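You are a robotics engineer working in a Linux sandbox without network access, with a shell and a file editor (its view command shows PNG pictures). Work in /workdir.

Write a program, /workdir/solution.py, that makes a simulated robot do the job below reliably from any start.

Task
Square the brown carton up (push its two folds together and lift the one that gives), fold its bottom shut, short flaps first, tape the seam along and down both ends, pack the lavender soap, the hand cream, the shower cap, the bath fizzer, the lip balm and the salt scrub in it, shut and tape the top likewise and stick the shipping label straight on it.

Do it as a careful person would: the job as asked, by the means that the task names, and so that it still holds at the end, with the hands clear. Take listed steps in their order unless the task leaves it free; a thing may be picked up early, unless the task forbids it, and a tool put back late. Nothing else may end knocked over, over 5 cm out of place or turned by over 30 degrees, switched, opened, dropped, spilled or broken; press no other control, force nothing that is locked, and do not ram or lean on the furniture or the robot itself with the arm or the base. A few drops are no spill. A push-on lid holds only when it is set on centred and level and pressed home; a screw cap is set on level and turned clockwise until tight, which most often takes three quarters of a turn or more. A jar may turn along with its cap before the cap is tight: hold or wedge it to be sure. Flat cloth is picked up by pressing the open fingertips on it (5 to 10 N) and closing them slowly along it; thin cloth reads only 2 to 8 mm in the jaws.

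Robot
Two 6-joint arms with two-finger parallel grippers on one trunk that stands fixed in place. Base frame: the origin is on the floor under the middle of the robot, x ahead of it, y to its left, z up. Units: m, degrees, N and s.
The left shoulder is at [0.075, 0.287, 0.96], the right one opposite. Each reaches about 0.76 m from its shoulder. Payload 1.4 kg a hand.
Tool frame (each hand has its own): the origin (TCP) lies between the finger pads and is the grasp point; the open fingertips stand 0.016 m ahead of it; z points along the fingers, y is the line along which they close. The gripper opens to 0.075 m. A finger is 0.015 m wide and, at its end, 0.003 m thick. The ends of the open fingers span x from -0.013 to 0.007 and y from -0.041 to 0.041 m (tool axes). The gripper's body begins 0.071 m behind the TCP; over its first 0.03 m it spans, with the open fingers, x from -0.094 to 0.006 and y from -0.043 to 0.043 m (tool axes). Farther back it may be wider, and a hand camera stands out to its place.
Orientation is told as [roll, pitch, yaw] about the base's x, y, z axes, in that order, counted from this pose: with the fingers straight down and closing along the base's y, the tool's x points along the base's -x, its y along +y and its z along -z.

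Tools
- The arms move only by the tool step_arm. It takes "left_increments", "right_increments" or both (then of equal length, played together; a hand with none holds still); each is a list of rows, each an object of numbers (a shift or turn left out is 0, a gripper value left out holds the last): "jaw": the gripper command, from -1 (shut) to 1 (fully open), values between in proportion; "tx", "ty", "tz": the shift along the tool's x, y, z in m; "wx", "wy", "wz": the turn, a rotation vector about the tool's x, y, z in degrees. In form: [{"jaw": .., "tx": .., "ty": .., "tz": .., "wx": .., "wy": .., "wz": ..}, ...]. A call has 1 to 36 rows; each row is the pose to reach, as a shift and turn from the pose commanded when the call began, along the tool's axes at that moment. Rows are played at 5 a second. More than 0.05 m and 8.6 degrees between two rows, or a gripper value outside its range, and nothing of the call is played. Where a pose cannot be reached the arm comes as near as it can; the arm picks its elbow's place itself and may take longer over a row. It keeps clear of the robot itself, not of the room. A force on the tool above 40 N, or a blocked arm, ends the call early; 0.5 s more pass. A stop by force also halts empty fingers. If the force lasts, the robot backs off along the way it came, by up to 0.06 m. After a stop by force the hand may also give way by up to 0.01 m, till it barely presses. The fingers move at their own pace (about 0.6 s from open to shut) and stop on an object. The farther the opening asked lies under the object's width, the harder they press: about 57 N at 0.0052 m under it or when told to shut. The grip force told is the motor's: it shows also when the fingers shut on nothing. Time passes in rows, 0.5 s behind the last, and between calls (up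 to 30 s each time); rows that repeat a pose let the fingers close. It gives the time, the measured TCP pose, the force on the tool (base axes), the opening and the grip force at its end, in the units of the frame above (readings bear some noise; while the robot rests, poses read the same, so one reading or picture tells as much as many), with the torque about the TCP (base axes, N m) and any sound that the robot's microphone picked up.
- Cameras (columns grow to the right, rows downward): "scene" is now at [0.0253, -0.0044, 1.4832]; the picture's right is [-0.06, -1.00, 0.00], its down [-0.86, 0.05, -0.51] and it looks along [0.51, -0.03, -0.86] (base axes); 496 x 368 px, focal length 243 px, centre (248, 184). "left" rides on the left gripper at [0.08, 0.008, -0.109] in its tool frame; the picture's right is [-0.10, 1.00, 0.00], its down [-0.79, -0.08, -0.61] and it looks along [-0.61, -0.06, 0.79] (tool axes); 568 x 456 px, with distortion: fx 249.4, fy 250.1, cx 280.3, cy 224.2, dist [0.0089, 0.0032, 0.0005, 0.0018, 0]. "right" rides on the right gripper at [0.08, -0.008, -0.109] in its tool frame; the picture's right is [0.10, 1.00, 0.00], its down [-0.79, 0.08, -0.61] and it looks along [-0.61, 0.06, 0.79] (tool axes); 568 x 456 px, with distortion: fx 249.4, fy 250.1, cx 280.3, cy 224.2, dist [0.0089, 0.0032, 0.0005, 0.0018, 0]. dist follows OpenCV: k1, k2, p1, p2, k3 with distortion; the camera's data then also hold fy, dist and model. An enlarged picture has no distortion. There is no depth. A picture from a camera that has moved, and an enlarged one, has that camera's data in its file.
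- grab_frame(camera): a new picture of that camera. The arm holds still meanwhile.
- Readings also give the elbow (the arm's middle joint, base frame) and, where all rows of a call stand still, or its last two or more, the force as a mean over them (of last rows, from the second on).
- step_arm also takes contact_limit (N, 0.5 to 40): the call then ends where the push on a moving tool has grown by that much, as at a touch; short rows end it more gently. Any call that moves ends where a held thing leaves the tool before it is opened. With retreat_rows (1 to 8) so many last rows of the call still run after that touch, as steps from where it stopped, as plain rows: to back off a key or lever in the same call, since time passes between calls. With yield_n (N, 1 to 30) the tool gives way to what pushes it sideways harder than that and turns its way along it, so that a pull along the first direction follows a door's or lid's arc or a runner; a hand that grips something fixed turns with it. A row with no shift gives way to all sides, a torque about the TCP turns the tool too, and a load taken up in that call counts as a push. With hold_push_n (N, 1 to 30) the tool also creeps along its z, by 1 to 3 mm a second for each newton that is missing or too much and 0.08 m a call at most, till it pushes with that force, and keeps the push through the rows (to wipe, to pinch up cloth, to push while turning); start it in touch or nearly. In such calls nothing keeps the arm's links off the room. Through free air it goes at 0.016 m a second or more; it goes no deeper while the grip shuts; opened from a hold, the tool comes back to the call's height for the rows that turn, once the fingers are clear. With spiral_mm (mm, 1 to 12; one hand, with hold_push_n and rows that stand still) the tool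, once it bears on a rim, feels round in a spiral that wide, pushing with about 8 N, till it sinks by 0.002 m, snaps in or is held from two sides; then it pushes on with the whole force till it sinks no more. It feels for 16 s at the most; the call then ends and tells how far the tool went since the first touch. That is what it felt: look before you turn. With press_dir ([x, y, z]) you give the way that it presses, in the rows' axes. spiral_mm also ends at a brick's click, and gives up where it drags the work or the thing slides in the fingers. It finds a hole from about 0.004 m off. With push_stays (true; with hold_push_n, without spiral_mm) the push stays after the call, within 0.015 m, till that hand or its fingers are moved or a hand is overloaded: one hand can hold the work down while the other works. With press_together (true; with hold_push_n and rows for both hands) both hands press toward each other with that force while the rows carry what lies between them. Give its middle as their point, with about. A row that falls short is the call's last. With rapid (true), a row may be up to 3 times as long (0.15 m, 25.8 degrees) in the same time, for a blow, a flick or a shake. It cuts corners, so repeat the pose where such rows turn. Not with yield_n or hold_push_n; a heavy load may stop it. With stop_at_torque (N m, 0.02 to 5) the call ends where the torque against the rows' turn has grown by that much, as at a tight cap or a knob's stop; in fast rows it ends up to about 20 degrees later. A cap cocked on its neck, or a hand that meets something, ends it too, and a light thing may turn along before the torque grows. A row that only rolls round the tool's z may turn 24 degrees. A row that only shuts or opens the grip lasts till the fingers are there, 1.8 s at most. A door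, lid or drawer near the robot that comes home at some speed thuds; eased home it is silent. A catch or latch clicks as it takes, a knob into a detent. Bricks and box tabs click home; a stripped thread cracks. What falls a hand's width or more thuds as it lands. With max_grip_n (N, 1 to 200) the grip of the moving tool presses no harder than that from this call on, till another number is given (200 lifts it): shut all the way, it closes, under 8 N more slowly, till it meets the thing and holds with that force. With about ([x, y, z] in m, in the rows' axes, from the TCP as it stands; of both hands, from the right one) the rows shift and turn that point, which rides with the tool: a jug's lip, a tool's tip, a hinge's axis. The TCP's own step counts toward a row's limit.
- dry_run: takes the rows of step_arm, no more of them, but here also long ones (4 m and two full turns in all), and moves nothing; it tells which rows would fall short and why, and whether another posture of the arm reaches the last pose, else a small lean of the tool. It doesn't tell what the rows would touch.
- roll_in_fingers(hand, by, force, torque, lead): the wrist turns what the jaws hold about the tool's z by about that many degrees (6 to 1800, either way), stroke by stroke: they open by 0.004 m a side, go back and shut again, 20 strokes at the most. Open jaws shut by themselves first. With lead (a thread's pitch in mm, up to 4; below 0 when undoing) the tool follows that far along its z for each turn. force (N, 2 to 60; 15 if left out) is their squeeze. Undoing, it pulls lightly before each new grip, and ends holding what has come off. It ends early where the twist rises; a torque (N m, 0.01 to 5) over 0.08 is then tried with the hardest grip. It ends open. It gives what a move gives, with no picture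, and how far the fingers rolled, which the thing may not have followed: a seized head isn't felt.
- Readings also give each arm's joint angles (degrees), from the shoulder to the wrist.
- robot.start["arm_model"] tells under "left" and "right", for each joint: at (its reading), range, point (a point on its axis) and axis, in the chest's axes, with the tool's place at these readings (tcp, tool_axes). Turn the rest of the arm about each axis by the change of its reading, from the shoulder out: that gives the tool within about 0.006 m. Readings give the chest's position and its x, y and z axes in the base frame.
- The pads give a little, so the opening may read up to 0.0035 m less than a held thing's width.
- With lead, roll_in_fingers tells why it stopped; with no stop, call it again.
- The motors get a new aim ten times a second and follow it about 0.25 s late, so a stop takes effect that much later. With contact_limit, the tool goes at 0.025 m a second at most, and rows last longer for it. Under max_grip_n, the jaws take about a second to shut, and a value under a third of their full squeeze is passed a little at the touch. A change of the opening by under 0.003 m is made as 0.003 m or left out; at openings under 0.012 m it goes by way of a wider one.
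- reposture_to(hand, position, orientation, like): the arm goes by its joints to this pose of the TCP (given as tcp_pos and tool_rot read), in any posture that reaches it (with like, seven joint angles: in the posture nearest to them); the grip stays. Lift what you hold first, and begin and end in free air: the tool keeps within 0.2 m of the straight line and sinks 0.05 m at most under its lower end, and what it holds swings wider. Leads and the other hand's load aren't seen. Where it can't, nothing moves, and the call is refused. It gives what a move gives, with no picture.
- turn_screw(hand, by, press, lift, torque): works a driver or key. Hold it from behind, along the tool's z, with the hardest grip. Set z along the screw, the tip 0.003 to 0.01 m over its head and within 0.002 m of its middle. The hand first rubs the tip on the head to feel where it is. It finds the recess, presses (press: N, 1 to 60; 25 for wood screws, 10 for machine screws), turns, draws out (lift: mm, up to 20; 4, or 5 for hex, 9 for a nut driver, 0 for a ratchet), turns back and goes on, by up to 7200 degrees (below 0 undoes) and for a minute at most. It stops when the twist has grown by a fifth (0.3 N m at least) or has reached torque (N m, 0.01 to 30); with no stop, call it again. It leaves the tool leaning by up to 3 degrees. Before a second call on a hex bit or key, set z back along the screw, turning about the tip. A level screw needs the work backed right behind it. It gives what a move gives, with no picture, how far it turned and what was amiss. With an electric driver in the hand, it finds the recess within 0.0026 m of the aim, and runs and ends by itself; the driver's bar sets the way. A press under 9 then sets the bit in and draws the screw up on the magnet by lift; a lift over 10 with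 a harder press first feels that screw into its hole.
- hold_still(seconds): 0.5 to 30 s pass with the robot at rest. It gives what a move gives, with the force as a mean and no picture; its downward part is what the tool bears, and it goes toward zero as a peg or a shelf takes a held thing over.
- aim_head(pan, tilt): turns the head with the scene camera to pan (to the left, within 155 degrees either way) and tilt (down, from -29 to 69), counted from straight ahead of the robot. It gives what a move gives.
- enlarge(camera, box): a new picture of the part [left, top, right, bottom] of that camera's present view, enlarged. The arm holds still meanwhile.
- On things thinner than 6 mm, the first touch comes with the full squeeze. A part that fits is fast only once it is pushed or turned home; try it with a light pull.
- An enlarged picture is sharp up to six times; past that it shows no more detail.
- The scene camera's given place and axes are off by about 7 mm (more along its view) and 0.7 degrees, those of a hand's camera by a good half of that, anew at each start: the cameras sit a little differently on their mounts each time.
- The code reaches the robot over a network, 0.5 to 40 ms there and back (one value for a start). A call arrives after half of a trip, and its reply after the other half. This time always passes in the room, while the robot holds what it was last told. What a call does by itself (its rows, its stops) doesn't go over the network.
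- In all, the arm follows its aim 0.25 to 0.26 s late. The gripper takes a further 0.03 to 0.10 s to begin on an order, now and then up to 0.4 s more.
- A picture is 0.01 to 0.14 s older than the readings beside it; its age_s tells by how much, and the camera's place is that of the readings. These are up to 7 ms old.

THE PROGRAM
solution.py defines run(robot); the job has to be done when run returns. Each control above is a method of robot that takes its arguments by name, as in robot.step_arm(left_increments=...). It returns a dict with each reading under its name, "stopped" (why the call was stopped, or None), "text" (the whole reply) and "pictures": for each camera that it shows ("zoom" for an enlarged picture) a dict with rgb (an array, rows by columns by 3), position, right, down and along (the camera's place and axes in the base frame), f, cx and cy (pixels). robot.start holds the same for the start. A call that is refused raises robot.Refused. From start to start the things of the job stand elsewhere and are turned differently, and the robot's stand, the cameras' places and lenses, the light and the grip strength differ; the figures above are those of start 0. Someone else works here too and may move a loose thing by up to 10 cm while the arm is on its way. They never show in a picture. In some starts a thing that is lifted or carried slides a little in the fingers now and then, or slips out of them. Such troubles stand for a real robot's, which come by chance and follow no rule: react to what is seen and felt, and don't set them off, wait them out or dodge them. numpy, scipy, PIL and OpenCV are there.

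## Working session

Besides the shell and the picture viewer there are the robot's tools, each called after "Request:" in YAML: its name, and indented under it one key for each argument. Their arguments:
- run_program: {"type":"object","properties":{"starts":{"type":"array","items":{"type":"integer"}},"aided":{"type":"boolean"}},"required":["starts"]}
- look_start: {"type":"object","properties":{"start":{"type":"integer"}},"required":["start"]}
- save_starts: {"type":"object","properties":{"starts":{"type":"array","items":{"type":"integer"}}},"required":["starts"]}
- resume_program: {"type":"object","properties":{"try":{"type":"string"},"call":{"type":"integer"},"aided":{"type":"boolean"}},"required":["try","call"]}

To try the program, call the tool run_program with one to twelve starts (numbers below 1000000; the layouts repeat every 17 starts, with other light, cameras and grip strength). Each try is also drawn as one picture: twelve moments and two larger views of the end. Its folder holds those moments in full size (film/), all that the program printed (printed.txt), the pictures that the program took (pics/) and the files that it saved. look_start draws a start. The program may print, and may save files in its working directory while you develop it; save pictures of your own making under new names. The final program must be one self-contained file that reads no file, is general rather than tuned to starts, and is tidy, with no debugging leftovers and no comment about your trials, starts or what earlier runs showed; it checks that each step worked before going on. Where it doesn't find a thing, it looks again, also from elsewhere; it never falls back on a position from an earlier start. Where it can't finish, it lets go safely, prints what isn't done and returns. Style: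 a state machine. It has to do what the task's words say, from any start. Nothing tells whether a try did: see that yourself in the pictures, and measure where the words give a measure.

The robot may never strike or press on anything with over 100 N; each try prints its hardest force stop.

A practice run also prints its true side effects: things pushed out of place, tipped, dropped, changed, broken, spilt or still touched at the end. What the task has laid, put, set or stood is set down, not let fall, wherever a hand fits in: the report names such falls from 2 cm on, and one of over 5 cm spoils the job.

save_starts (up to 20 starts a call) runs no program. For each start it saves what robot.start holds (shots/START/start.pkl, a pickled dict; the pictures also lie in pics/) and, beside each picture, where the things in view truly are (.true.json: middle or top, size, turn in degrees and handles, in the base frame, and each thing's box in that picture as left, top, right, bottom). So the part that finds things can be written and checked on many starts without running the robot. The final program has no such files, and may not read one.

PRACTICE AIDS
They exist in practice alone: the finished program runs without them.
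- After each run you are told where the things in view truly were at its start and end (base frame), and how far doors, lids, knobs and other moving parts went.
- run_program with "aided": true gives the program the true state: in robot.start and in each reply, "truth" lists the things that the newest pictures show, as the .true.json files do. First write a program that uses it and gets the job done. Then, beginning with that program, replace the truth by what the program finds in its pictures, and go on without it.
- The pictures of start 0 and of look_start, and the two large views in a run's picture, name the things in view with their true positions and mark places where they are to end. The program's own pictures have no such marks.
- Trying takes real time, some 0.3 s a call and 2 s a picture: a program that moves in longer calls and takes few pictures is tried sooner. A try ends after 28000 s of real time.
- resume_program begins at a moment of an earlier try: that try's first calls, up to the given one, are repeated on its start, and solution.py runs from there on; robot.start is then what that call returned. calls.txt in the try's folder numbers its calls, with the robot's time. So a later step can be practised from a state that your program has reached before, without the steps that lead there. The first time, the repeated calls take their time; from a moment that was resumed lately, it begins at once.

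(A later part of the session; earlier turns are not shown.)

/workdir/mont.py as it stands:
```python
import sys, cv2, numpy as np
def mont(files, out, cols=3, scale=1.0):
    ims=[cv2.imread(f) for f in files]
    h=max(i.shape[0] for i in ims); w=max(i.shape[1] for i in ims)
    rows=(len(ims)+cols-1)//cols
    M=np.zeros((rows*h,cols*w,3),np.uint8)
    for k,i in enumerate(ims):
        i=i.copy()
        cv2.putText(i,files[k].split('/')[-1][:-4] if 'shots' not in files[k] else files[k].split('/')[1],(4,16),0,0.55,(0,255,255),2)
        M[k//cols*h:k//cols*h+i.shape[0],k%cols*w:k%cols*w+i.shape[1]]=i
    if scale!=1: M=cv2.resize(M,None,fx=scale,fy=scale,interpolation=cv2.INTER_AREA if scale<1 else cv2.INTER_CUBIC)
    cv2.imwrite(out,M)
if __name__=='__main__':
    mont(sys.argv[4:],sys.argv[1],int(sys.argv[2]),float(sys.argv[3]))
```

```bash
cd /workdir/src; cat a_geo.py b_plan.py
```

```text
import cv2
import numpy as np
from scipy import sparse
from scipy.sparse.csgraph import connected_components
from scipy.spatial.transform import Rotation

# ---------------------------------------------------------------- geometry

X, Y, Z = np.eye(3)
TABLE = 0.74


class Trouble(Exception):
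    """A step did not work."""


def V(*a):
    return np.array(a, float)


def unit(v):
    return np.asarray(v, float) / np.linalg.norm(v)


def sin(deg):
    return np.sin(np.radians(deg))


def cos(deg):
    return np.cos(np.radians(deg))


def wrap(deg, period=360):
    return (deg + period / 2) % period - period / 2


def heading(v):
    return np.degrees(np.arctan2(v[1], v[0]))


def turn(axis, deg):
    return Rotation.from_rotvec(unit(axis) * np.radians(deg)).as_matrix()


def spin(k, deg):
    """Turns about axis k by an angle or an array of angles."""
    R = np.zeros(np.shape(deg) + (3, 3))
    i, j = (k + 1) % 3, (k + 2) % 3
    R[..., k, k] = 1
    R[..., i, i] = R[..., j, j] = cos(deg)
    R[..., j, i], R[..., i, j] = sin(deg), -sin(deg)
    return R


def axes(z, x=None, y=None):
    z = unit(z)
    x = np.cross(y, z) if x is None else x
    x = unit(x - z * np.dot(x, z))
    return np.column_stack([x, np.cross(z, x), z])


def pose(p=(0, 0, 0), R=np.eye(3)):
    T = np.eye(4)
    T[:3, :3], T[:3, 3] = R, p
    return T


def flat(x, y, yaw, z=TABLE):
    return pose([x, y, z], spin(2, yaw))


def inv(T):
    return pose(-T[:3, :3].T @ T[:3, 3], T[:3, :3].T)


def at(T, p):
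    return np.asarray(p, float) @ T[:3, :3].T + T[:3, 3]


def shifted(T, d):
    return pose(T[:3, 3] + d, T[:3, :3])


def about(T, point, axis, deg):
    R = turn(axis, deg)
    return pose(point + R @ (T[:3, 3] - point), R @ T[:3, :3])


def rotvec(R):
    return Rotation.from_matrix(R).as_rotvec()


def gap(A, B):
    """Distance and angle between two poses."""
    return V(np.linalg.norm(A[:3, 3] - B[:3, 3]), np.degrees(np.linalg.norm(rotvec(A[:3, :3].T @ B[:3, :3]))))


def blend(A, B, s):
    R = Rotation.from_rotvec(rotvec(A[:3, :3].T @ B[:3, :3]) * s).as_matrix()
    return pose(A[:3, 3] + s * (B[:3, 3] - A[:3, 3]), A[:3, :3] @ R)


def block(T, lo, hi):
    """A box given by two corners in the frame T."""
    return inv(T @ pose((V(*lo) + V(*hi)) / 2)), np.abs(V(*hi) - V(*lo)) / 2


# -------------------------------------------------------------- kinematics

HANDS = ('left', 'right')
SIDE = {'left': 1.0, 'right': -1.0}
OTHER = {'left': 'right', 'right': 'left'}
DOWN = np.diag([-1.0, 1, -1])
FLANGE = np.array([[0.0, 0, 1], [0, 1, 0], [-1, 0, 0]])
TOOL = V(0.044, 0, 0.1663)
TIP = V(0, 0, 0.016)
LIMITS = np.array([[-148, 173], [-88, 118], [2, 175], [-88, 88], [2, 178], [-118, 118.0]])
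SERVO = np.radians(V(350, 330, 330, 17, 17, 10))   # N m per degree between a joint and its command
FLEX = V(0, 0.04, 0.04, 0.45, 0.85, 0.8)           # degrees per N m that the motors do not read


def rpy(angles):
    return Rotation.from_euler('xyz', angles, degrees=True).as_matrix() @ DOWN


def tip(p, R, side=0.0):
    """The tool pose that has its fingertips, or the one at tool y = side, at p."""
    return pose(np.asarray(p, float) - R @ (TIP + Y * side), R)


def tip_of(T, side=0.0):
    return at(T, TIP + Y * side)


def links(h, Q):
    """For postures Q: the places of the joints from the shoulder out, and the axes of the link behind each."""
    s = SIDE[h]
    R1 = spin(2, -s * Q[..., 0])
    R2 = R1 @ spin(1, Q[..., 1])
    R3 = R2 @ spin(1, Q[..., 2] - 90)
    R4 = R3 @ spin(1, Q[..., 3])
    R5 = R4 @ spin(2, s * (Q[..., 4] - 90)) @ spin(0, -s * Q[..., 5]) @ FLANGE
    shoulder = V(0.06, 0.3 * s, 0.96) + R1 @ V(0.02, 0, 0)
    elbow = shoulder + R2 @ V(0, 0, 0.264)
    wrist = elbow + R3 @ V(0.245, 0, 0.06)
    return (shoulder, elbow, wrist, wrist + R4 @ V(0.074, 0, 0)), (R2, R3, R4, R5)


def fk(h, q):
    p, R = links(h, q)
    return pose(p[3] + R[3] @ TOOL, R[3])


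def ik(h, T):
    """The postures for tool poses, and the room that each leaves to the nearest limit (about in degrees)."""
    s, R = SIDE[h], T[..., :3, :3]
    w = T[..., :3, 3] - R @ TOOL - V(0.06, 0.3 * s, 0.96)
    swing = np.degrees(np.arctan2(w[..., 1], w[..., 0]))
    M = spin(2, -swing) @ R @ FLANGE.T
    yaw = np.degrees(np.arcsin(np.clip(M[..., 1, 0], -1, 1)))
    pitch = np.degrees(np.arctan2(-M[..., 2, 0], M[..., 0, 0]))
    roll = np.degrees(np.arctan2(-M[..., 1, 2], M[..., 1, 1]))
    out, up = np.hypot(w[..., 0], w[..., 1]) - 0.02 - 0.074 * cos(pitch), w[..., 2] + 0.074 * sin(pitch)
    d, a, b = np.hypot(out, up), 0.264, np.hypot(0.245, 0.06)
    q2 = np.degrees(np.arctan2(out, up) - np.arccos(np.clip((a * a + d * d - b * b) / (2 * a * d), -1, 1)))
    q3 = 180 + np.degrees(np.arctan2(0.06, 0.245) - np.arccos(np.clip((a * a + b * b - d * d) / (2 * a * b), -1, 1)))
    Q = np.stack([-s * swing, q2, q3, wrap(pitch - q2 - q3 + 90), 90 + s * yaw, -s * roll], -1)
    return Q, np.minimum(np.minimum(Q - LIMITS[:, 0], LIMITS[:, 1] - Q).min(-1), (a + b - d) * 333)


def jacobian(h, q, point):
    """The motion of a point on the tool, and the tool's turn, for a radian of each joint."""
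    s = SIDE[h]
    p, R = links(h, q)
    axis = np.array([-s * Z, R[0][:, 1], R[0][:, 1], R[0][:, 1], s * R[2][:, 2], -s * R[3][:, 2]])
    origin = np.array([V(0.06, 0.3 * s, 0.96), *p, p[3]])
    return np.r_[np.cross(axis, point - origin).T, axis.T]


def weight(h, q):
    """The torques of the arm's own weight on its joints."""
    (shoulder, elbow, wrist, flange), R = links(h, q)
    parts = [(1.0, (shoulder + elbow) / 2, 2), (0.9, (elbow + wrist) / 2, 3), (0.4, wrist, 3), (0.4, flange, 4),
             (0.8, flange + R[3] @ (TOOL + V(-0.032, 0, -0.092)), 6)]
    return sum(-9.81 * mass * jacobian(h, q, p)[2] * (np.arange(6) < n) for mass, p, n in parts)


# ---------------------------------------------------------------- planning

FIXED = [block(pose(), (-0.08, -0.425, 0.85), (0.157, 0.425, 0.895)), block(pose(), (-0.075, -0.035, 0.89), (0, 0.035, 1.6)),
         block(pose(), (-0.08, -0.07, 1.4), (0.08, 0.07, 1.6)), block(pose(), (0.1, -1, 0.6), (1.2, 1, TABLE))]
POSTURES = np.array([turn(spin(2, way) @ X, lean) @ spin(2, roll) @ DOWN for lean in range(0, 71, 10)
                     for way in np.linspace(0, 360, max(1, int(36 * sin(lean))), endpoint=False) for roll in range(0, 360, 15)])


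def hand_balls(width, tips=True):
    """Balls (x, y, z, radius in the tool frame) that stand for a gripper, with or without its fingertips."""
    finger = ((0.0145, -0.008, 0.0015), (0.003, -0.014, 0.003), (-0.01, -0.022, 0.0045), (-0.03, -0.048, 0.0075),
              (-0.045, -0.074, 0.01), (-0.06, -0.1, 0.012))
    out = [(x, s * (width / 2 + r), z, r) for s in (-1, 1) for z, back, r in finger[0 if tips else 2:]
           for x in np.linspace(back + r, 0.006 - r, 2 + int(-back / 0.03))]
    out += [(x, y, -0.081, 0.011) for x in np.linspace(-0.084, -0.004, 4) for y in (-0.033, 0, 0.033)]
    out += [(-0.044, 0, z, 0.036) for z in (-0.115, -0.14)]
    return np.array(out + [(0.088, 0, -0.12, 0.02)] + [(x, 0, -0.13, 0.01) for x in (0.005, 0.03, 0.055)])


def balls(h, Q, hand):
    """Centres (postures x balls x 3) and radii of the balls that stand for an arm."""
    (shoulder, elbow, wrist, flange), R = links(h, np.atleast_2d(Q))
    root = elbow + R[1] @ V(0.05, 0, 0.06)
    arm = [shoulder + (elbow - shoulder) * k for k in (0.5, 0.75, 1)] + [root + (wrist - root) * k for k in np.linspace(0, 1, 6)]
    arm += [flange + R[2] @ (Z * z) for z in (0, 0.04, 0.07)]
    tool = flange[:, None] + (hand[:, :3] + TOOL) @ R[3].transpose(0, 2, 1)
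    return np.concatenate([np.stack(arm, 1), tool], 1), np.r_[0.05, 0.05, 0.06, [0.04] * 5, 0.047, [0.04] * 3, hand[:, 3]]


def arm_at(h, T, width=0.0):
    P, r = balls(h, ik(h, T)[0], hand_balls(width))
    return P[0], r


def clearance(P, r, blocks, other=None):
    """The least distance of each posture's balls from the boxes and from the balls of the other arm."""
    best = np.full(len(P), 9.0)
    for Ti, half in blocks:
        d = np.abs(at(Ti, P)) - half
        best = np.minimum(best, (np.linalg.norm(np.maximum(d, 0), axis=-1) + np.minimum(d.max(-1), 0) - r).min(1))
    if other is not None:
        O, radius = other
        d = np.sqrt(np.maximum((P * P).sum(-1)[..., None] + (O * O).sum(-1) - 2 * P @ O.T, 0))
        best = np.minimum(best, (d - r[:, None] - radius).min((1, 2)))
    return best


def route(h, start, goal, hand, blocks, other, margin=0.025):
    """Postures from start to goal that keep the margin, or as much of it as the two ends allow."""
    scale, rng = V(1.5, 1.5, 1.2, 0.7, 0.6, 0.4), np.random.default_rng(0)

    def free(Q):
        return clearance(*balls(h, Q, hand), blocks, other)

    def clear(a, b):
        Q = a + (b - a) * np.linspace(0, 1, 2 + int(np.abs((b - a) * scale).max() / 3))[:, None]
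        near_ends = [c + 0.0005 * np.linalg.norm((Q - q) * scale, axis=1) for c, q in zip(ends, (start, goal))]
        return np.all(free(Q) >= np.minimum(margin, np.minimum(*near_ends)))

    ends = np.minimum(free([start, goal]) - 0.002, margin)
    if clear(start, goal):
        return [start, goal]
    trees = [[start]], [[goal]]
    for k in range(2000):
        q = start + (goal - start) * rng.uniform(-0.1, 1.1) + rng.normal(size=6) * (6 + k * 0.04) / scale
        q = np.clip(q, LIMITS[:, 0] + 6, LIMITS[:, 1] - 6)
        if free(q)[0] < margin:
            continue
        near = [min(tree, key=lambda way: np.linalg.norm((way[-1] - q) * scale) + 10 * len(way)) for tree in trees]
        linked = [clear(way[-1], q) for way in near]
        if all(linked):
            way, out, i = near[0] + [q] + near[1][::-1], [start], 0
            while i < len(way) - 1:
                i = next(j for j in range(len(way) - 1, i, -1) if j == i + 1 or clear(way[i], way[j]))
                out.append(way[i])
            return out
        for tree, way, ok in zip(trees, near, linked):
            if ok:
                tree.append(way + [q])
    raise Trouble(f'there is no free way for the {h} arm')


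def trace(h, points, scenes, others=None, width=0.0, side=0.0, cost_of=None, R=POSTURES):
    """Tool poses that take a fingertip through the points with reach and clearance to spare, turning little on the way."""
    hand, quat, stages = hand_balls(width, tips=False), Rotation.from_matrix(R).as_quat(), []
    for k, p in enumerate(points):
        T = np.tile(np.eye(4), (len(R), 1, 1))
        T[:, :3, :3], T[:, :3, 3] = R, p - R @ (TIP + Y * side)
        Q, room = ik(h, T)
        ok = np.flatnonzero(room > min(2, room.max() - 3))
        cost = 2 * np.maximum(0, 1 - room[ok] / 20) ** 2 + (0 if cost_of is None else cost_of(k, R[ok]))
        clear = clearance(*balls(h, Q[ok], hand), FIXED + list(scenes[k % len(scenes)]))
        cost += 2 * np.maximum(0, 1 - clear / 0.015) ** 2
        keep = np.argsort(cost)[:400]
        ok, cost, clear, back = ok[keep], cost[keep], clear[keep], None
        if others is not None:
            apart = clearance(*balls(h, Q[ok], hand), [], others[k % len(others)])
            cost += 3 * np.maximum(0, 1 - apart / 0.035) ** 2
            clear = np.minimum(clear, apart)  # dev
        if stages:
            move = np.degrees(2 * np.arccos(np.minimum(1, np.abs(quat[ok] @ quat[stages[-1][0]].T))))
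            total = stages[-1][1] + move / 60 + 0.3 * (move / 20) ** 2
            back, cost = total.argmin(1), cost + total.min(1)
        stages.append((ok, cost, back, T[ok], room[ok], clear))
    i, out = stages[-1][1].argmin(), []
    notes = []  # dev
    for _, _, back, T, room, clear in stages[::-1]:
        out.append(T[i])
        notes.append(f'{room[i]:.0f}/{clear[i] * 1000:.0f}')  # dev
        i = i if back is None else back[i]
    log('   trace', h, round(stages[-1][1].min(), 1), *notes[::-1])  # dev
    return out[::-1]


def choose(h, options, scenes, width=0.0, other=None, cost=0.0, hand=None):
    """Which path (options x steps x poses) has the most reach and clearance to spare; scenes holds each step's boxes."""
    Q, room = ik(h, np.asarray(options))
    room, hand = room.min(1), hand_balls(width, tips=False) if hand is None else hand
    ok = np.argsort(np.broadcast_to(cost, len(room)) - np.minimum(room, 20) / 15)[:400]
    clear, apart = np.full(len(room), -1.0), np.full(len(room), 9.0)
    steps = [balls(h, Q[ok, k], hand) for k in range(Q.shape[1])]
    clear[ok] = np.min([clearance(*b, FIXED + list(scenes[k % len(scenes)])) for k, b in enumerate(steps)], 0)
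    apart[ok] = np.min([clearance(*b, [], other) for b in steps], 0)
    spare = np.array([room / 15, clear / 0.01, apart / 0.03])
    i = int((np.minimum(spare.min(0), 1) + 0.1 * np.minimum(spare, 2).sum(0) - cost).argmax())
    log('   choose', h, i, f'room {room[i]:.0f} clear {clear[i] * 1000:.0f} apart {apart[i] * 1000:.0f}')  # dev
    return i
```

```bash
cd /workdir/src; cat c_arms.py d_carton.py f_flaps.py dev_rig.py x1.py
```

```text
# -------------------------------------------------------------------- arms

class Arms:
    """The two arms, addressed by where the tools truly are.

    The joints are soft, so each command is the aim plus a bias that is learnt from the readings
    as the arm goes, plus the lead that it takes to push with a wanted force."""

    def __init__(self, robot):
        self.robot, self.last = robot, robot.start
        self.zero = {h: np.zeros(6) for h in HANDS}
        self.bias = {h: np.zeros(6) for h in HANDS}
        self.push = {h: np.zeros(3) for h in HANDS}
        self.load = {h: np.zeros((0, 4)) for h in HANDS}
        self.sent = {h: self.read(h) for h in HANDS}
        self.aim = {h: self.tcp(h) for h in HANDS}

    def call(self, name, **args):
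        reply = getattr(self.robot, name)(**args)
        if 'left_tcp_pos' in reply:
            self.last = reply
        return reply

    def read(self, h):
        return pose(self.last[h + '_tcp_pos'], rpy(self.last[h + '_tool_rot']))

    def width(self, h):
        return self.last[h + '_width']

    def strain(self, h):
        """The torques with which the motors press toward their command."""
        return SERVO * (ik(h, self.sent[h])[0] - ik(h, self.read(h))[0])

    def joints(self, h):
        q = ik(h, self.read(h))[0]
        return q + self.zero[h] + FLEX * (weight(h, q) - self.strain(h))

    def tcp(self, h):
        return fk(h, self.joints(h))

    def force(self, h):
        """The force with which the tool pushes on its work."""
        return -np.array(self.last[h + '_force'])

    def body(self, h):
        P, r = balls(h, self.joints(h), np.r_[hand_balls(self.width(h)), self.load[h]])
        return P[0], r

    def command(self, h, T):
        q = ik(h, T)[0]
        lead = jacobian(h, q, tip_of(T))[:3].T @ self.push[h] * (1 / SERVO + FLEX)
        return fk(h, q - self.zero[h] - FLEX * weight(h, q) + self.bias[h] + lead)

    def move(self, paths, v=0.2, w=40, rest=0, width=None, **options):
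        """Takes each hand through its list of poses, together; tells whether a touch ended it early."""
        paths = {h: P if isinstance(P, list) else [P] for h, P in paths.items()}
        rows = {h: [(self.sent[h], self.aim[h])] for h in paths}
        for k in range(max(map(len, paths.values()))):
            goal = {h: P[min(k, len(P) - 1)] for h, P in paths.items()}
            ends = {h: (rows[h][-1], (self.command(h, T), T)) for h, T in goal.items()}
            n = max(1, int(np.ceil(max(max(gap(a[0], b[0]) * 5 / (v, w)) for a, b in ends.values()) - 0.01)))
            for h, (a, b) in ends.items():
                rows[h] += [(blend(a[0], b[0], i / n), blend(a[1], b[1], i / n)) for i in range(1, n + 1)]
        rows = {h: R[1:] + R[-1:] * rest for h, R in rows.items()}
        return any(self.send({h: R[k:k + 36] for h, R in rows.items()}, width or {}, options)
                   for k in range(0, max(map(len, rows.values())), 36))

    def send(self, rows, width, options):
        args, before = {}, {h: (self.sent[h], self.aim[h]) for h in rows}
        for h, R in rows.items():
            steps = [inv(self.sent[h]) @ T for T, _ in R]
            values = [map(float, (*D[:3, 3], *np.degrees(rotvec(D[:3, :3])))) for D in steps]
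            jaw = {'jaw': float(np.clip(width[h] / 0.0375 - 1, -1, 1))} if h in width else {}
            args[h + '_increments'] = [dict(zip(('tx', 'ty', 'tz', 'wx', 'wy', 'wz'), row), **jaw) for row in values]
        reply = self.call('step_arm', **args, **options)
        stopped = reply['stopped'] or ''
        for h, R in rows.items():
            self.sent[h], self.aim[h] = R[-1]
            if "row's line" in stopped:
                line = [(blend(a[0], b[0], s), blend(a[1], b[1], s)) for a, b in zip([before[h]] + R, R) for s in np.linspace(0, 1, 11)]
                self.sent[h], self.aim[h] = min(line, key=lambda p: np.hypot(*(gap(p[0], self.read(h)) * (1, 0.002))))
            elif stopped or (h + ' hand out of reach' in reply['text'] and any(gap(self.sent[h], self.read(h)) > (0.005, 2))):
                self.sent[h], self.bias[h], self.push[h] = self.read(h), np.zeros(6), np.zeros(3)
                self.aim[h] = self.tcp(h)
        if stopped and "row's line" not in stopped:
            raise Trouble(stopped)
        if 'would meet' in reply['text']:
            raise Trouble('an arm is in the way of the other')
        return bool(stopped)

    def learn(self, h, most, gain=0.7):
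        """Adds to the bias what the tool is off its aim, or off its force along a wanted push; most (N) bounds it."""
        T, wanted = self.tcp(h), np.linalg.norm(self.push[h])
        J = jacobian(h, self.joints(h), tip_of(T))
        error = np.r_[tip_of(self.aim[h]) - tip_of(T), rotvec(self.aim[h][:3, :3] @ T[:3, :3].T)]
        n = self.push[h] / max(wanted, 1e-9)
        error[:3] -= n * (n @ error[:3])
        step = np.degrees(np.linalg.lstsq(J, error, rcond=0.01)[0]) + J[:3].T @ n * (wanted - n @ self.force(h)) / SERVO
        bound = (V(2, 2, 2, 0.3, 0.3, 0.2) + most * V(0.45, 0.45, 0.4, 0.24, 0.17, 0.08)) / SERVO + (wanted > 0) * V(2, 2, 2, 0, 0, 0)
        self.bias[h] = np.clip(self.bias[h] + gain * step, -bound, bound)

    def follow(self, paths, hold=(), most=12, v=0.08, w=30, **options):
        """Like move, but pose by pose, learning the bias on the way; the hands in hold keep their place."""
        paths = {h: P if isinstance(P, list) else [P] for h, P in paths.items()}
        for k in range(max(map(len, paths.values()))):
            goal = {h: self.aim[h] for h in hold} | {h: P[min(k, len(P) - 1)] for h, P in paths.items()}
            self.move(goal, v, w, **options)
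            for h in goal:
                self.learn(h, most)

    def settle(self, *hands, near=0.0012, most=6):
        for _ in range(4):
            if all(np.linalg.norm(tip_of(self.tcp(h)) - tip_of(self.aim[h])) < near for h in hands):
                return
            for h in hands:
                self.learn(h, most)
            self.move({h: self.aim[h] for h in hands})

    def relax(self, *hands):
        """Stops pushing: the tools are to stay where they are."""
        for h in hands:
            self.aim[h], self.bias[h], self.push[h] = self.tcp(h), np.zeros(6), np.zeros(3)

    def grip(self, h, width, rows=4, **options):
        self.move({h: self.aim[h]}, rest=rows - 1, width={h: width}, **options)

    def touch(self, h, way, force=3):
        return self.move({h: shifted(self.aim[h], way)}, v=0.02, contact_limit=force)

    def travel(self, h, goal, blocks=(), width=None):
        """Takes a hand through free air to a pose, round the boxes and the other arm."""
        q, room = ik(h, goal)
        if room < 0:
            raise Trouble(f'a pose is out of reach of the {h} arm')
        hand = np.r_[hand_balls(max(self.width(h), width or 0)), self.load[h]]
        way, path = route(h, ik(h, self.aim[h])[0], q, hand, FIXED + list(blocks), self.body(OTHER[h])), []
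        for a, b in zip(way, way[1:]):
            fine = [fk(h, a + (b - a) * s) for s in np.linspace(0, 1, 11)]
            n = max(1, int(np.ceil(10 * max(max(gap(A, B) * 5 / (0.2, 38)) for A, B in zip(fine, fine[1:])))))
            path += [fk(h, a + (b - a) * k / n) for k in range(1, n + 1)]
        self.bias[h], self.push[h] = np.zeros(6), np.zeros(3)
        self.move({h: path}, v=0.24, w=42, width=None if width is None else {h: width})


PARK = {h: pose([0.1, 0.62 * s, 1.0], rpy([0, 0, 60 * s])) for h, s in SIDE.items()}


# ------------------------------------------------------- the carton's shape

HALF = V(0.11, 0.075)      # half the inner length and width
FLAP, CARD = 0.075, 0.0035
WALL = 0.101               # height of the long walls; the short ones end CREASE lower at the shut end
CREASE = 0.007
FAR, LEFT, NEAR, RIGHT = range(4)


def flap_frame(S, rim, which, deg):
    """A flap of the standing carton S: origin in the middle of its crease, z up the flap, x out of its outer face."""
    return S @ flat(0, 0, 90 * which, 0) @ pose([HALF[which % 2], 0, rim - CREASE * (1 - which % 2)], spin(1, -deg))


def carton_blocks(S, rim, angles, solid=False):
    out = [block(S, (-0.115, -0.08, 0), (0.115, 0.08, rim))] if solid else []
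    for k, deg in enumerate(angles):
        w = HALF[1 - k % 2]
        if deg is not None:
            out.append(block(flap_frame(S, rim, k, deg), (0, -w, 0), (0.004, w, FLAP)))
        if not solid:
            out.append(block(flap_frame(S, rim, k, 0), (0, -w, -rim), (0.004, w, 0)))
    return out


def crease_short(g, h, S, rim, which, other, skew):
    """A hand's fingertips bend a short flap well past square, so that it stays more than half shut.

    They start apart, which turns a skewed end wall square before the flap's corners can catch on the long flaps."""
    steps = (-22 - skew, -12, -3, 5, 13, 22, 32, 45, 60, 75, 90, 105, 119, 131)
    frames = [flap_frame(S, rim, which, a) for a in steps]
    points = [at(F, [0.005, np.interp(a, [60, 100], [-0.036, 0]), 0.054]) for a, F in zip(steps, frames)]

    def angles(a):
        return (a, 0, other, 0) if which == FAR else (other, 0, a, 0)

    def off_face(k, R):
        y = R[:, :, 1] @ frames[max(k, 2)][:3, :3]
        return (steps[k] < 50) * ((y[:, 0] / 0.2) ** 2 + (np.maximum(np.abs(y[:, 2]) - 0.35, 0) / 0.1) ** 2)

    scenes = [carton_blocks(S, rim, angles(max(a, -10) + (20 if a < 50 else 5))) for a in steps]
    path = trace(h, points, scenes, [g.body(OTHER[h])], width=0.03, cost_of=off_face)
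    for k in range(8):
        y, n = path[k][:3, 1], frames[max(k, 2)][:3, 0]
        path[k] = about(path[k], points[k], np.cross(n, y), np.degrees(np.arcsin(y @ n)))
    check(h, path[:8], width=0.04, other=g.body(OTHER[h]))  # dev
    g.travel(h, path[0], carton_blocks(S, rim, angles(0), solid=True), width=0.04)
    for a, b in ((1, 3), (3, 5), (5, 8), (8, 11), (11, 14)):
        if a == 8:
            g.grip(h, 0)
        g.follow({h: path[a:b]}, hold=[OTHER[h]])
        g.show(steps[b - 1], F=S); g.snap(at(S, Z * rim))  # dev
    g.relax(h)
    g.relax(OTHER[h])
    g.move({h: [shifted(T, points[-1] * (1, 1, 0) - p * (1, 1, 0)) for T, p in zip(path[11:5:-1], points[11:5:-1])]}, v=0.1)


def bar(S, rim, up=0.0, lean=8, y=0.022):
    """The left tool with the slanting edge of its shut fingers lying along the seam."""
    R = S[:3, :3] @ spin(0, -lean) @ axes([cos(50), 0, -sin(50)], x=Z)
    return tip(at(S, [0.058, y, rim + up]), R)


def release(g, h):
    """Lets go of a pinched flap and draws the fingers off it."""
    g.relax(h)
    g.grip(h, 0.035)
    T = g.aim[h]
    ends = [shifted(about(T, tip_of(T), T[:3, 1], deg), Z * 0.04) for deg in range(-30, 31, 5)]
    best = choose(h, [[blend(T, E, 0.5), E] for E in ends], [[]], 0.035, g.body(OTHER[h]), np.abs(np.linspace(-0.3, 0.3, 13)))
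    g.move({h: ends[best]}, v=0.08)


def long_path(g, h, S, rim, which, x, others, other_angle):
    steps = (-20, -6, 4, 14, 24, 33, 41, 48, 58, 68, 78, 88)
    along = x if which == RIGHT else -x
    points = [at(flap_frame(S, rim, which, a), [0.005, along, np.interp(a, [35, 75], [0.06, 0.052])]) for a in steps]
    scenes = []
    for a in steps:
        angles = [90, other_angle, 90, other_angle]
        angles[which] = max(a, -10) + (20 if a < 50 else 5)
        scenes.append(carton_blocks(S, rim, angles))
    return trace(h, points, scenes, others)


def pinch(g, h, S, rim, which, places, blocks):
    """Takes hold of a standing long flap, to keep the carton in place."""
    F = flap_frame(S, rim, which, 0)
    spots = [at(F, [CARD / 2, x if which == RIGHT else -x, FLAP - 0.025]) for x in places]
    turns = [F[:3, :3] @ spin(0, slope) @ spin(2, flip) @ DOWN for slope in range(-50, 51, 10) for flip in (90, -90)]
    options = [[tip(spot + Z * up, R) for up in (0.04, 0)] for R in turns for spot in spots]
    above, hold = options[choose(h, options, [blocks], 0.04, g.body(OTHER[h]))]
    g.travel(h, above, blocks, width=0.04)
    g.follow({h: [above, hold]}, v=0.05)
    g.grip(h, 0)
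    if not 0.0015 < g.width(h) < 0.007:
        raise Trouble('the flap is not between the fingers')
    g.relax(h)
    g.push[h] = -3 * Z


import pickle, os, time
np.set_printoptions(precision=4, suppress=True, linewidth=170)
def log(*a):
    with open('log.txt', 'a') as f: print(*a, file=f)
def each(run, name):
    with open(f'/workdir/runs/{run}/{name}.pkl', 'rb') as f:
        while True:
            try: yield pickle.load(f)
            except EOFError: return
def cam_pose(pic): return pose(pic['position'], np.column_stack([pic['right'], pic['down'], pic['along']]))
def proj(pic, p):
    d = at(inv(cam_pose(pic)), p)
    return np.stack([pic['cx'] + pic['f'] * d[..., 0] / d[..., 2], pic['cy'] + pic.get('fy', pic['f']) * d[..., 1] / d[..., 2]], -1)
ZERO11 = {'left': V(-0.14, 0.47, -0.63, 2.5, -0.18, -1.65), 'right': V(-0.12, 0.0, 0.12, 1.37, -0.19, -0.53)}
def mm(p): return (np.asarray(p) * 1000).round().astype(int)
class Dev(Arms):
    KEEP = ('zero', 'bias', 'push', 'load', 'sent', 'aim', 'n', 'truth')
    def __init__(self, robot):
        self.n = 0; self.truth = {}; super().__init__(robot)
    def call(self, name, **kw):
        r = super().call(name, **kw); self.n += 1
        if 'truth' in r and r['pictures']:
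            self.fresh = r['truth']
            for t in r['truth']: self.truth[t['name']] = t
            with open('truth.pkl', 'ab') as f: pickle.dump((self.n, name, r['truth']), f)
        if name == 'step_arm':
            extra = [l for l in r['text'].split('\n') if not l.startswith(('t:', 'stops so far', 'left_', 'right_', 'chest', 'head', 'left joints', 'right joints'))]
            if extra: log('   call', self.n, '|', ' / '.join(extra).replace("the force on the tool changed by as much as was asked; the commanded pose now lies on the row's line, as far along as the tool got", 'CONTACT')[:300])
        return r
    def mark(self, name, **kw):
        log('MARK', name, self.n); pickle.dump(({k: getattr(self, k) for k in self.KEEP}, kw), open(f'mark_{name}.pkl', 'wb'))
    def restore(self, run, name):
        d, kw = pickle.load(open(f'/workdir/runs/{run}/mark_{name}.pkl', 'rb')); self.__dict__.update(d); return kw
    def old(self, run, n):
        for k, cmd, r in each(run, 'rec'):
            if k <= n: self.sent = dict(cmd)
        for k, name, things in each(run, 'truth'):
            if k <= n: self.truth.update({t['name']: t for t in things})
        self.n = n; self.zero = ZERO11; self.aim = {h: self.tcp(h) for h in HANDS}
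    def show(self, tag='', hands=HANDS, F=None):
        out = []
        for h in hands:
            T = self.tcp(h); R = np.eye(3) if F is None else F[:3, :3].T; p = tip_of(T) if F is None else at(inv(F), tip_of(T))
            out.append(f"{h[0]} {mm(p)} e{mm(R @ (tip_of(T) - tip_of(self.aim[h])))} {gap(T, self.aim[h])[1]:.0f}d F{(R @ self.force(h)).round().astype(int)} w{self.width(h) * 1000:.0f}")
        log(f'[{self.n}] {tag}', ' | '.join(out))
    def snap(self, p, times=2.5, tag=''):
        if not hasattr(self, 'pic'): self.pic = self.call('grab_frame', camera='scene')['pictures']['scene']
        u, v = proj(self.pic, p); H, W = self.pic['rgb'].shape[:2]; a, b = W / times / 2, H / times / 2
        u = np.clip(u, a, W - a); v = np.clip(v, b, H - b)
        self.call('enlarge', camera='scene', box=[int(u - a), int(v - b), int(u + a), int(v + b)]); self.tell(tag)
    def peek(self, h, tag=''):
        pic = self.call('grab_frame', camera=h)['pictures'][h]; self.tell(tag); return pic
    def tell(self, tag=''):
        out = []
        for t in self.fresh:
            if t['name'].startswith('brown carton') and 'now' in t: out.append(f"{''.join(w[0] for w in t['name'][13:].replace(' flap','').replace('bottom','Bottom').replace('top','Top').split())}={t['now']:.0f}")
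            elif t['name'] == 'brown carton': out.append(f"{mm(t['centre'])}y{t['yaw']:.0f}t{t.get('tilt','')}")
            elif 'tape' in t['name']: out.append(str({k: v for k, v in t.items() if k not in ('box', 'size')}))
        log('     ', tag, ' '.join(sorted(out)))
def check(h, Ts, blocks=(), width=0.0, other=None, tag=''):
    Q, room = ik(h, np.array(Ts))
    log('   check', tag, h, 'room', room.round(), 'clear', mm(clearance(*balls(h, Q, hand_balls(width, False)), FIXED[:3] + list(blocks))), 'apart', mm(clearance(*balls(h, Q, hand_balls(width)), [], other)) if other is not None else '')
def true_stand(g, th=90):
    c = g.truth['brown carton']; R = turn(Z, c['yaw'] + 180)
    return pose(V(*c['centre'][:2], TABLE) + R @ V(-0.075 * cos(th), -0.075 * sin(th) - 0.00175, 0), R)
def run(robot):
    g = Dev(robot)
    try: trial(g)
    except Trouble as e:
        log('TROUBLE', e); g.show()
def trial(g):
    g.old('030_start11',66); g.snap(V(.4,0,.92)); S=true_stand(g,73.7); rim=0.176; C=at(S,Z*rim)
    S=S@pose([-0.075*cos(73.7),-0.003,0]); g.relax('right'); g.push['right']=-3*Z
    crease_short(g,'left',S,rim,FAR,0,15); g.snap(C); S=true_stand(g,90)
    pinch(g,'left',S,rim,LEFT,(0.02,0.04,0.06,0.08),carton_blocks(S,rim,(65,0,0,0),True)); release(g,'right'); g.snap(C); S=true_stand(g,90)
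    crease_short(g,'right',S,rim,NEAR,62,0); g.snap(C); 
    release(g,'left'); g.snap(C); S=true_stand(g,90); g.mark('two',S=S)
    blocks=carton_blocks(S,rim,(65,0,65,0),True)
    g.travel('right',long_path(g,'right',S,rim,RIGHT,0.02,[arm_at('left',bar(S,rim))],0)[0],blocks,width=0)
    g.travel('left',bar(S,rim,0.05,10,0.015),blocks,width=0)
    g.follow({'left':[bar(S,rim,0.03,8,0.018),bar(S,rim,0.01),bar(S,rim,-0.012),bar(S,rim,-0.012)]},v=0.05); g.show('bar',F=S); g.snap(C); S=true_stand(g,90)
    out=[bar(S,rim,0.01,10),bar(S,rim,0.04,15,0.025),bar(S,rim,0.08,25,0.04),bar(S,rim,0.12,35,0.06)]
    P=long_path(g,'right',S,rim,RIGHT,0.02,[g.body('left')]*8+[arm_at('left',T) for T in out],0)
    for a,b in ((0,4),(4,6),(6,8)):
        g.follow({'right':P[a:b]},hold=['left']); g.show(b,F=S); g.snap(C)
    for k in range(4):
        g.follow({'left':out[k],'right':P[8+k]}); g.show('out',F=S); g.snap(C)
    g.push['right']=-Z*15; g.follow({'right':[P[-1]]*2}); g.show('L1',F=S); g.snap(C); g.mark('L1',S=S)
```

```bash
cd /workdir; cat last.sh; ./last.sh 4 0.8 0 | tail -60; cat src/x2.py; nproc
```

```text
#!/bin/bash
# usage: last.sh cols scale [skip] ; prints log + montage of program's pictures
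cd /workdir; R=$(ls -d runs/* | sort -V | tail -1); echo $R; date; cat $R/log.txt
python3 mont.py pics/m.png ${1:-4} ${2:-1} $(ls $R/pics/*.png | grep -v '/000_' | tail -n +${3:-1} | head -${4:-100})
runs/043_start11
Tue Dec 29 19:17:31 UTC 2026
       [376 101 867]y-145t90 bB=0 bT=-0 bw=106 fB=0 lB=0 lw=74 rB=-0 rT=-0 rw=74
   trace left 15.5 20/25 21/15 22/16 23/18 6/21 8/20 10/19 13/19 19/15 25/14 18/15 15/14 23/12 24/4
   check  left room [18. 21. 22. 24.  6.  6.  5.  2.] clear [124 128 129 131 108 108 105  97] apart [14 19 17 26 21 21 20 10]
[71] -3 l [120 -35 224] e[2 1 1] 1d F[ 0 -3  2] w40 | r [-34 -66 232] e[ 0 -1  0] 0d F[-1  0 -7] w3
       [350  90 867]y-145t90 bB=0 bT=0 bw=96 fB=0 lB=7 lT=1 lw=84 rB=-0 rw=84
[74] 13 l [108 -38 224] e[ 5 -2  1] 2d F[-1 -3  1] w40 | r [-34 -65 232] e[0 0 0] 0d F[ -3   1 -10] w3
       [339  84 867]y-145t90 bB=0 bT=0 bw=91 fB=0 lB=8 lT=1 lw=89 rB=-0 rw=89
[78] 45 l [ 73 -32 210] e[-3  4 -1] 1d F[-1 -5 -1] w40 | r [-39 -65 233] e[-5  1  1] 1d F[8 1 2] w3
       [340  84 867]y-145t90 bB=0 bT=0 bw=93 fB=0 lB=46 lT=1 lw=87 rB=-0 rw=87
[83] 90 l [ 50 -16 182] e[-6 -7  8] 3d F[ 1  0 -3] w0 | r [-37 -63 232] e[-3  2  0] 1d F[7 1 0] w3
       [326  80 866]y-144t90 bB=-0 bT=-2 bw=88 fB=0 lB=81 lT=1 lw=92 rB=-0 rw=92
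[87] 131 l [ 63   5 138] e[-3  5  1] 1d F[ 2  1 -4] w0 | r [-34 -64 232] e[0 2 0] 1d F[ 0 -1 -3] w3
       [329  82 866]y-144t90 bB=-1 bT=-1 bw=88 fB=0 fT=2 lB=136 lT=1 lw=92 rB=-0
       [347  90 867]y-146t90 bB=0 bT=-0 bw=92 fB=0 lB=69 lT=1 lw=88 rB=-0 rw=88
   choose left 4 room 15 clear 7 apart 20
   choose right 5 room 7 clear 125 apart 7
       [348  88 867]y-146t90 bB=-6 bw=91 fB=1 fT=0 lB=69 lT=1 lw=89 rB=-0 rw=89
   trace right 33.8 27/15 29/12 31/11 21/8 22/6 23/5 25/3 26/12 29/10 25/12 24/5 32/3 29/-3 31/-7
   check  right room [29. 31. 32. 24. 27. 29. 27. 24.] clear [48 51 53 21 21 20 11 36] apart [  7   5   3  -3  -7 -11 -12 -12]
[100] -3 l [ 20  81 227] e[0 0 0] 0d F[ 1  2 -5] w3 | r [-119   36  220] e[-1  0 -2] 0d F[ 3 -1  0] w40
       [348  87 866]y-146t90 bB=-6 bw=87 fB=0 fT=0 lB=69 lw=93 rB=3 rT=-0 rw=93
[103] 13 l [ 20  81 226] e[0 0 0] 0d F[-2 -1 -2] w3 | r [-105   38  220] e[-2  2 -3] 1d F[5 2 0] w40
       [348  88 866]y-146t90 bB=-6 bw=86 fB=0 fT=0 lB=69 lw=94 rB=16 rT=-0 rw=94
[107] 45 l [ 26  83 228] e[5 2 2] 2d F[-6  0  0] w3 | r [-69  39 223] e[ 6  3 13] 3d F[ 5 -1 -5] w40
       [350  92 866]y-145t90 bB=-6 bw=87 fB=1 fT=0 lB=69 lw=93 rB=43 rT=-0 rw=93
[112] 90 l [ 17  80 228] e[-3 -1  1] 1d F[-3 -1 -1] w3 | r [-54   6 175] e[ 2 -3  1] 1d F[ 0 -1 -4] w0
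       [346  84 866]y-146t90 bB=-6 bw=88 fB=0 fT=1 lB=69 lw=92 rB=96 rT=-0 rw=92
[116] 131 l [ 15  77 227] e[-5 -4  0] 2d F[-2  2 -8] w3 | r [-61   5 147] e[ 5  5 10] 3d F[ 2 -2 -8] w0
       [347  81 866]y-146t90 bB=-10 bT=3 bw=92 fB=-1 fT=-1 lB=69 rB=119 rT=-0 rw=88
       [346  83 866]y-146t90 bB=-10 bw=93 fB=-0 fT=0 lB=69 lw=87 rB=64 rT=-0 rw=87
   choose left 6 room 14 clear 115 apart 15
       [346  83 866]y-146t90 bB=-10 bT=1 bw=93 fB=-0 lB=69 lw=87 rB=64 rT=-0 rw=87
MARK two 122
   trace right 0.6 29/42 30/35 32/37 33/37 34/31 20/39 21/37 23/34 25/21 26/18 28/14 29/10
[128] bar l [ 60  21 167] e[ 2 -1  3] 1d F[ 0 -1 -3] w0 | r [  23 -103  232] e[ 3 -2  1] 1d F[ 1 -2  0] w0
       [346  83 866]y-146t90 bB=-10 bw=93 fB=-0 fT=0 lB=104 lT=1 lw=87 rB=108 rw=87
   trace right 0.4 23/44 25/35 27/37 28/38 30/38 32/37 34/33 34/29 34/19 35/16 31/16 33/13
[133] 4 l [ 58  27 163] e[ 0  5 -1] 2d F[ 0 -3 -4] w0 | r [ 22 -68 234] e[ 2 -2 -1] 1d F[-3  5 -1] w0
       [343  87 866]y-146t89 bB=0 bT=1 bw=93 fB=-0 fT=2 lB=109 lT=1 lw=87 rB=109
[136] 6 l [ 57  26 164] e[-1  4  0] 1d F[ 0  0 -5] w0 | r [ 21 -49 229] e[ 1 -2  0] 1d F[2 4 0] w0
       [336  95 866]y-144t87 bB=6 bT=1 bw=93 fB=-0 fT=3 lB=112 lT=1 lw=87 rB=111
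[139] 8 l [ 58  23 162] e[ 0  1 -2] 0d F[ 1 -4 -3] w0 | r [ 21 -37 221] e[ 1 -1  3] 0d F[3 3 0] w0
       [324 103 866]y-140t87 bB=6 bT=1 bw=93 fB=-0 fT=5 lB=112 lT=1 lw=87 rB=111
[141] out l [ 56  18 180] e[-2 -4 -6] 2d F[1 1 0] w0 | r [ 16 -28 210] e[-4  3  0] 1d F[1 1 0] w0
       [304 108 866]y-134t90 bB=0 bT=1 bw=93 fB=-0 lB=88 lT=1 lw=87 rB=93 rw=87
[143] out l [ 56  19 215] e[-2 -6 -1] 2d F[ 1  3 -1] w0 | r [ 17 -24 203] e[-3  4  2] 2d F[ 2  0 -1] w0
       [301 111 866]y-133t90 bB=-1 bT=0 bw=93 fB=-0 lB=70 lT=1 lw=87 rB=66 rw=87
[145] out l [ 56  39 256] e[-2 -1  0] 1d F[ 1  4 -1] w0 | r [ 19 -22 194] e[-1  4  2] 1d F[5 0 0] w0
       [300 112 866]y-133t90 bB=-2 bT=0 bw=93 fB=-0 lB=70 lT=1 lw=87 rB=64 rw=87
[147] out l [ 59  61 297] e[1 1 1] 0d F[ 0  3 -1] w0 | r [ 18 -22 184] e[-2  1  2] 1d F[ 0  0 -2] w0
       [300 112 866]y-133t90 bB=-2 bT=0 bw=93 fB=-0 lB=70 lT=1 lw=87 rB=64 rw=87
[150] L1 l [ 59  61 297] e[1 1 1] 0d F[1 2 0] w0 | r [  9 -39 134] e[-11 -16 -49] 7d F[ 1  1 -2] w0
       [300 112 866]y-133t90 bB=-2 bT=0 bw=93 fB=-0 lB=70 lw=87 rB=64 rT=-0 rw=87
MARK L1 151
def trial(g):
    g.restore('038_start11','two'); rim=0.176; release(g,'right'); g.snap(V(.4,0,.92)); S=true_stand(g,90); C=at(S,Z*rim)
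    low=bar(S,rim,-0.012); out=[bar(S,rim,0.02,10),shifted(bar(S,rim,0.07,20),S[:3,1]*0.015),shifted(bar(S,rim,0.12,35),S[:3,1]*0.04)]
    O=[arm_at('left',low)]*7+[arm_at('left',out[-1])]*4
    P=long_path(g,'right',S,rim,RIGHT,0.03,O,0)
    blocks=carton_blocks(S,rim,(65,0,65,0),True)
    g.travel('right',P[0],blocks,width=0)
    check('left',[low]+out,carton_blocks(S,rim,(None,0,None,35)),other=g.body('right'))
    g.travel('left',bar(S,rim,0.05,10),blocks,width=0)
    g.follow({'left':[bar(S,rim,0.03,8),bar(S,rim,0.01),low,low]}); g.show('bar',F=S); g.snap(C); g.peek('right')
    for a,b in ((1,4),(4,7)):
        g.follow({'right':P[a:b]},hold=['left']); g.show(b,F=S); g.snap(C)
    g.relax('left'); g.move({'left':out},v=0.08); g.show('out',F=S); g.snap(C)
    g.follow({'right':P[7:]}); g.show('L1',F=S); g.snap(C)
    g.push['right']=-Z*15; g.follow({'right':[P[-1]]*2}); g.show('L1',F=S); g.snap(C); g.mark('L1',S=S)
2
```

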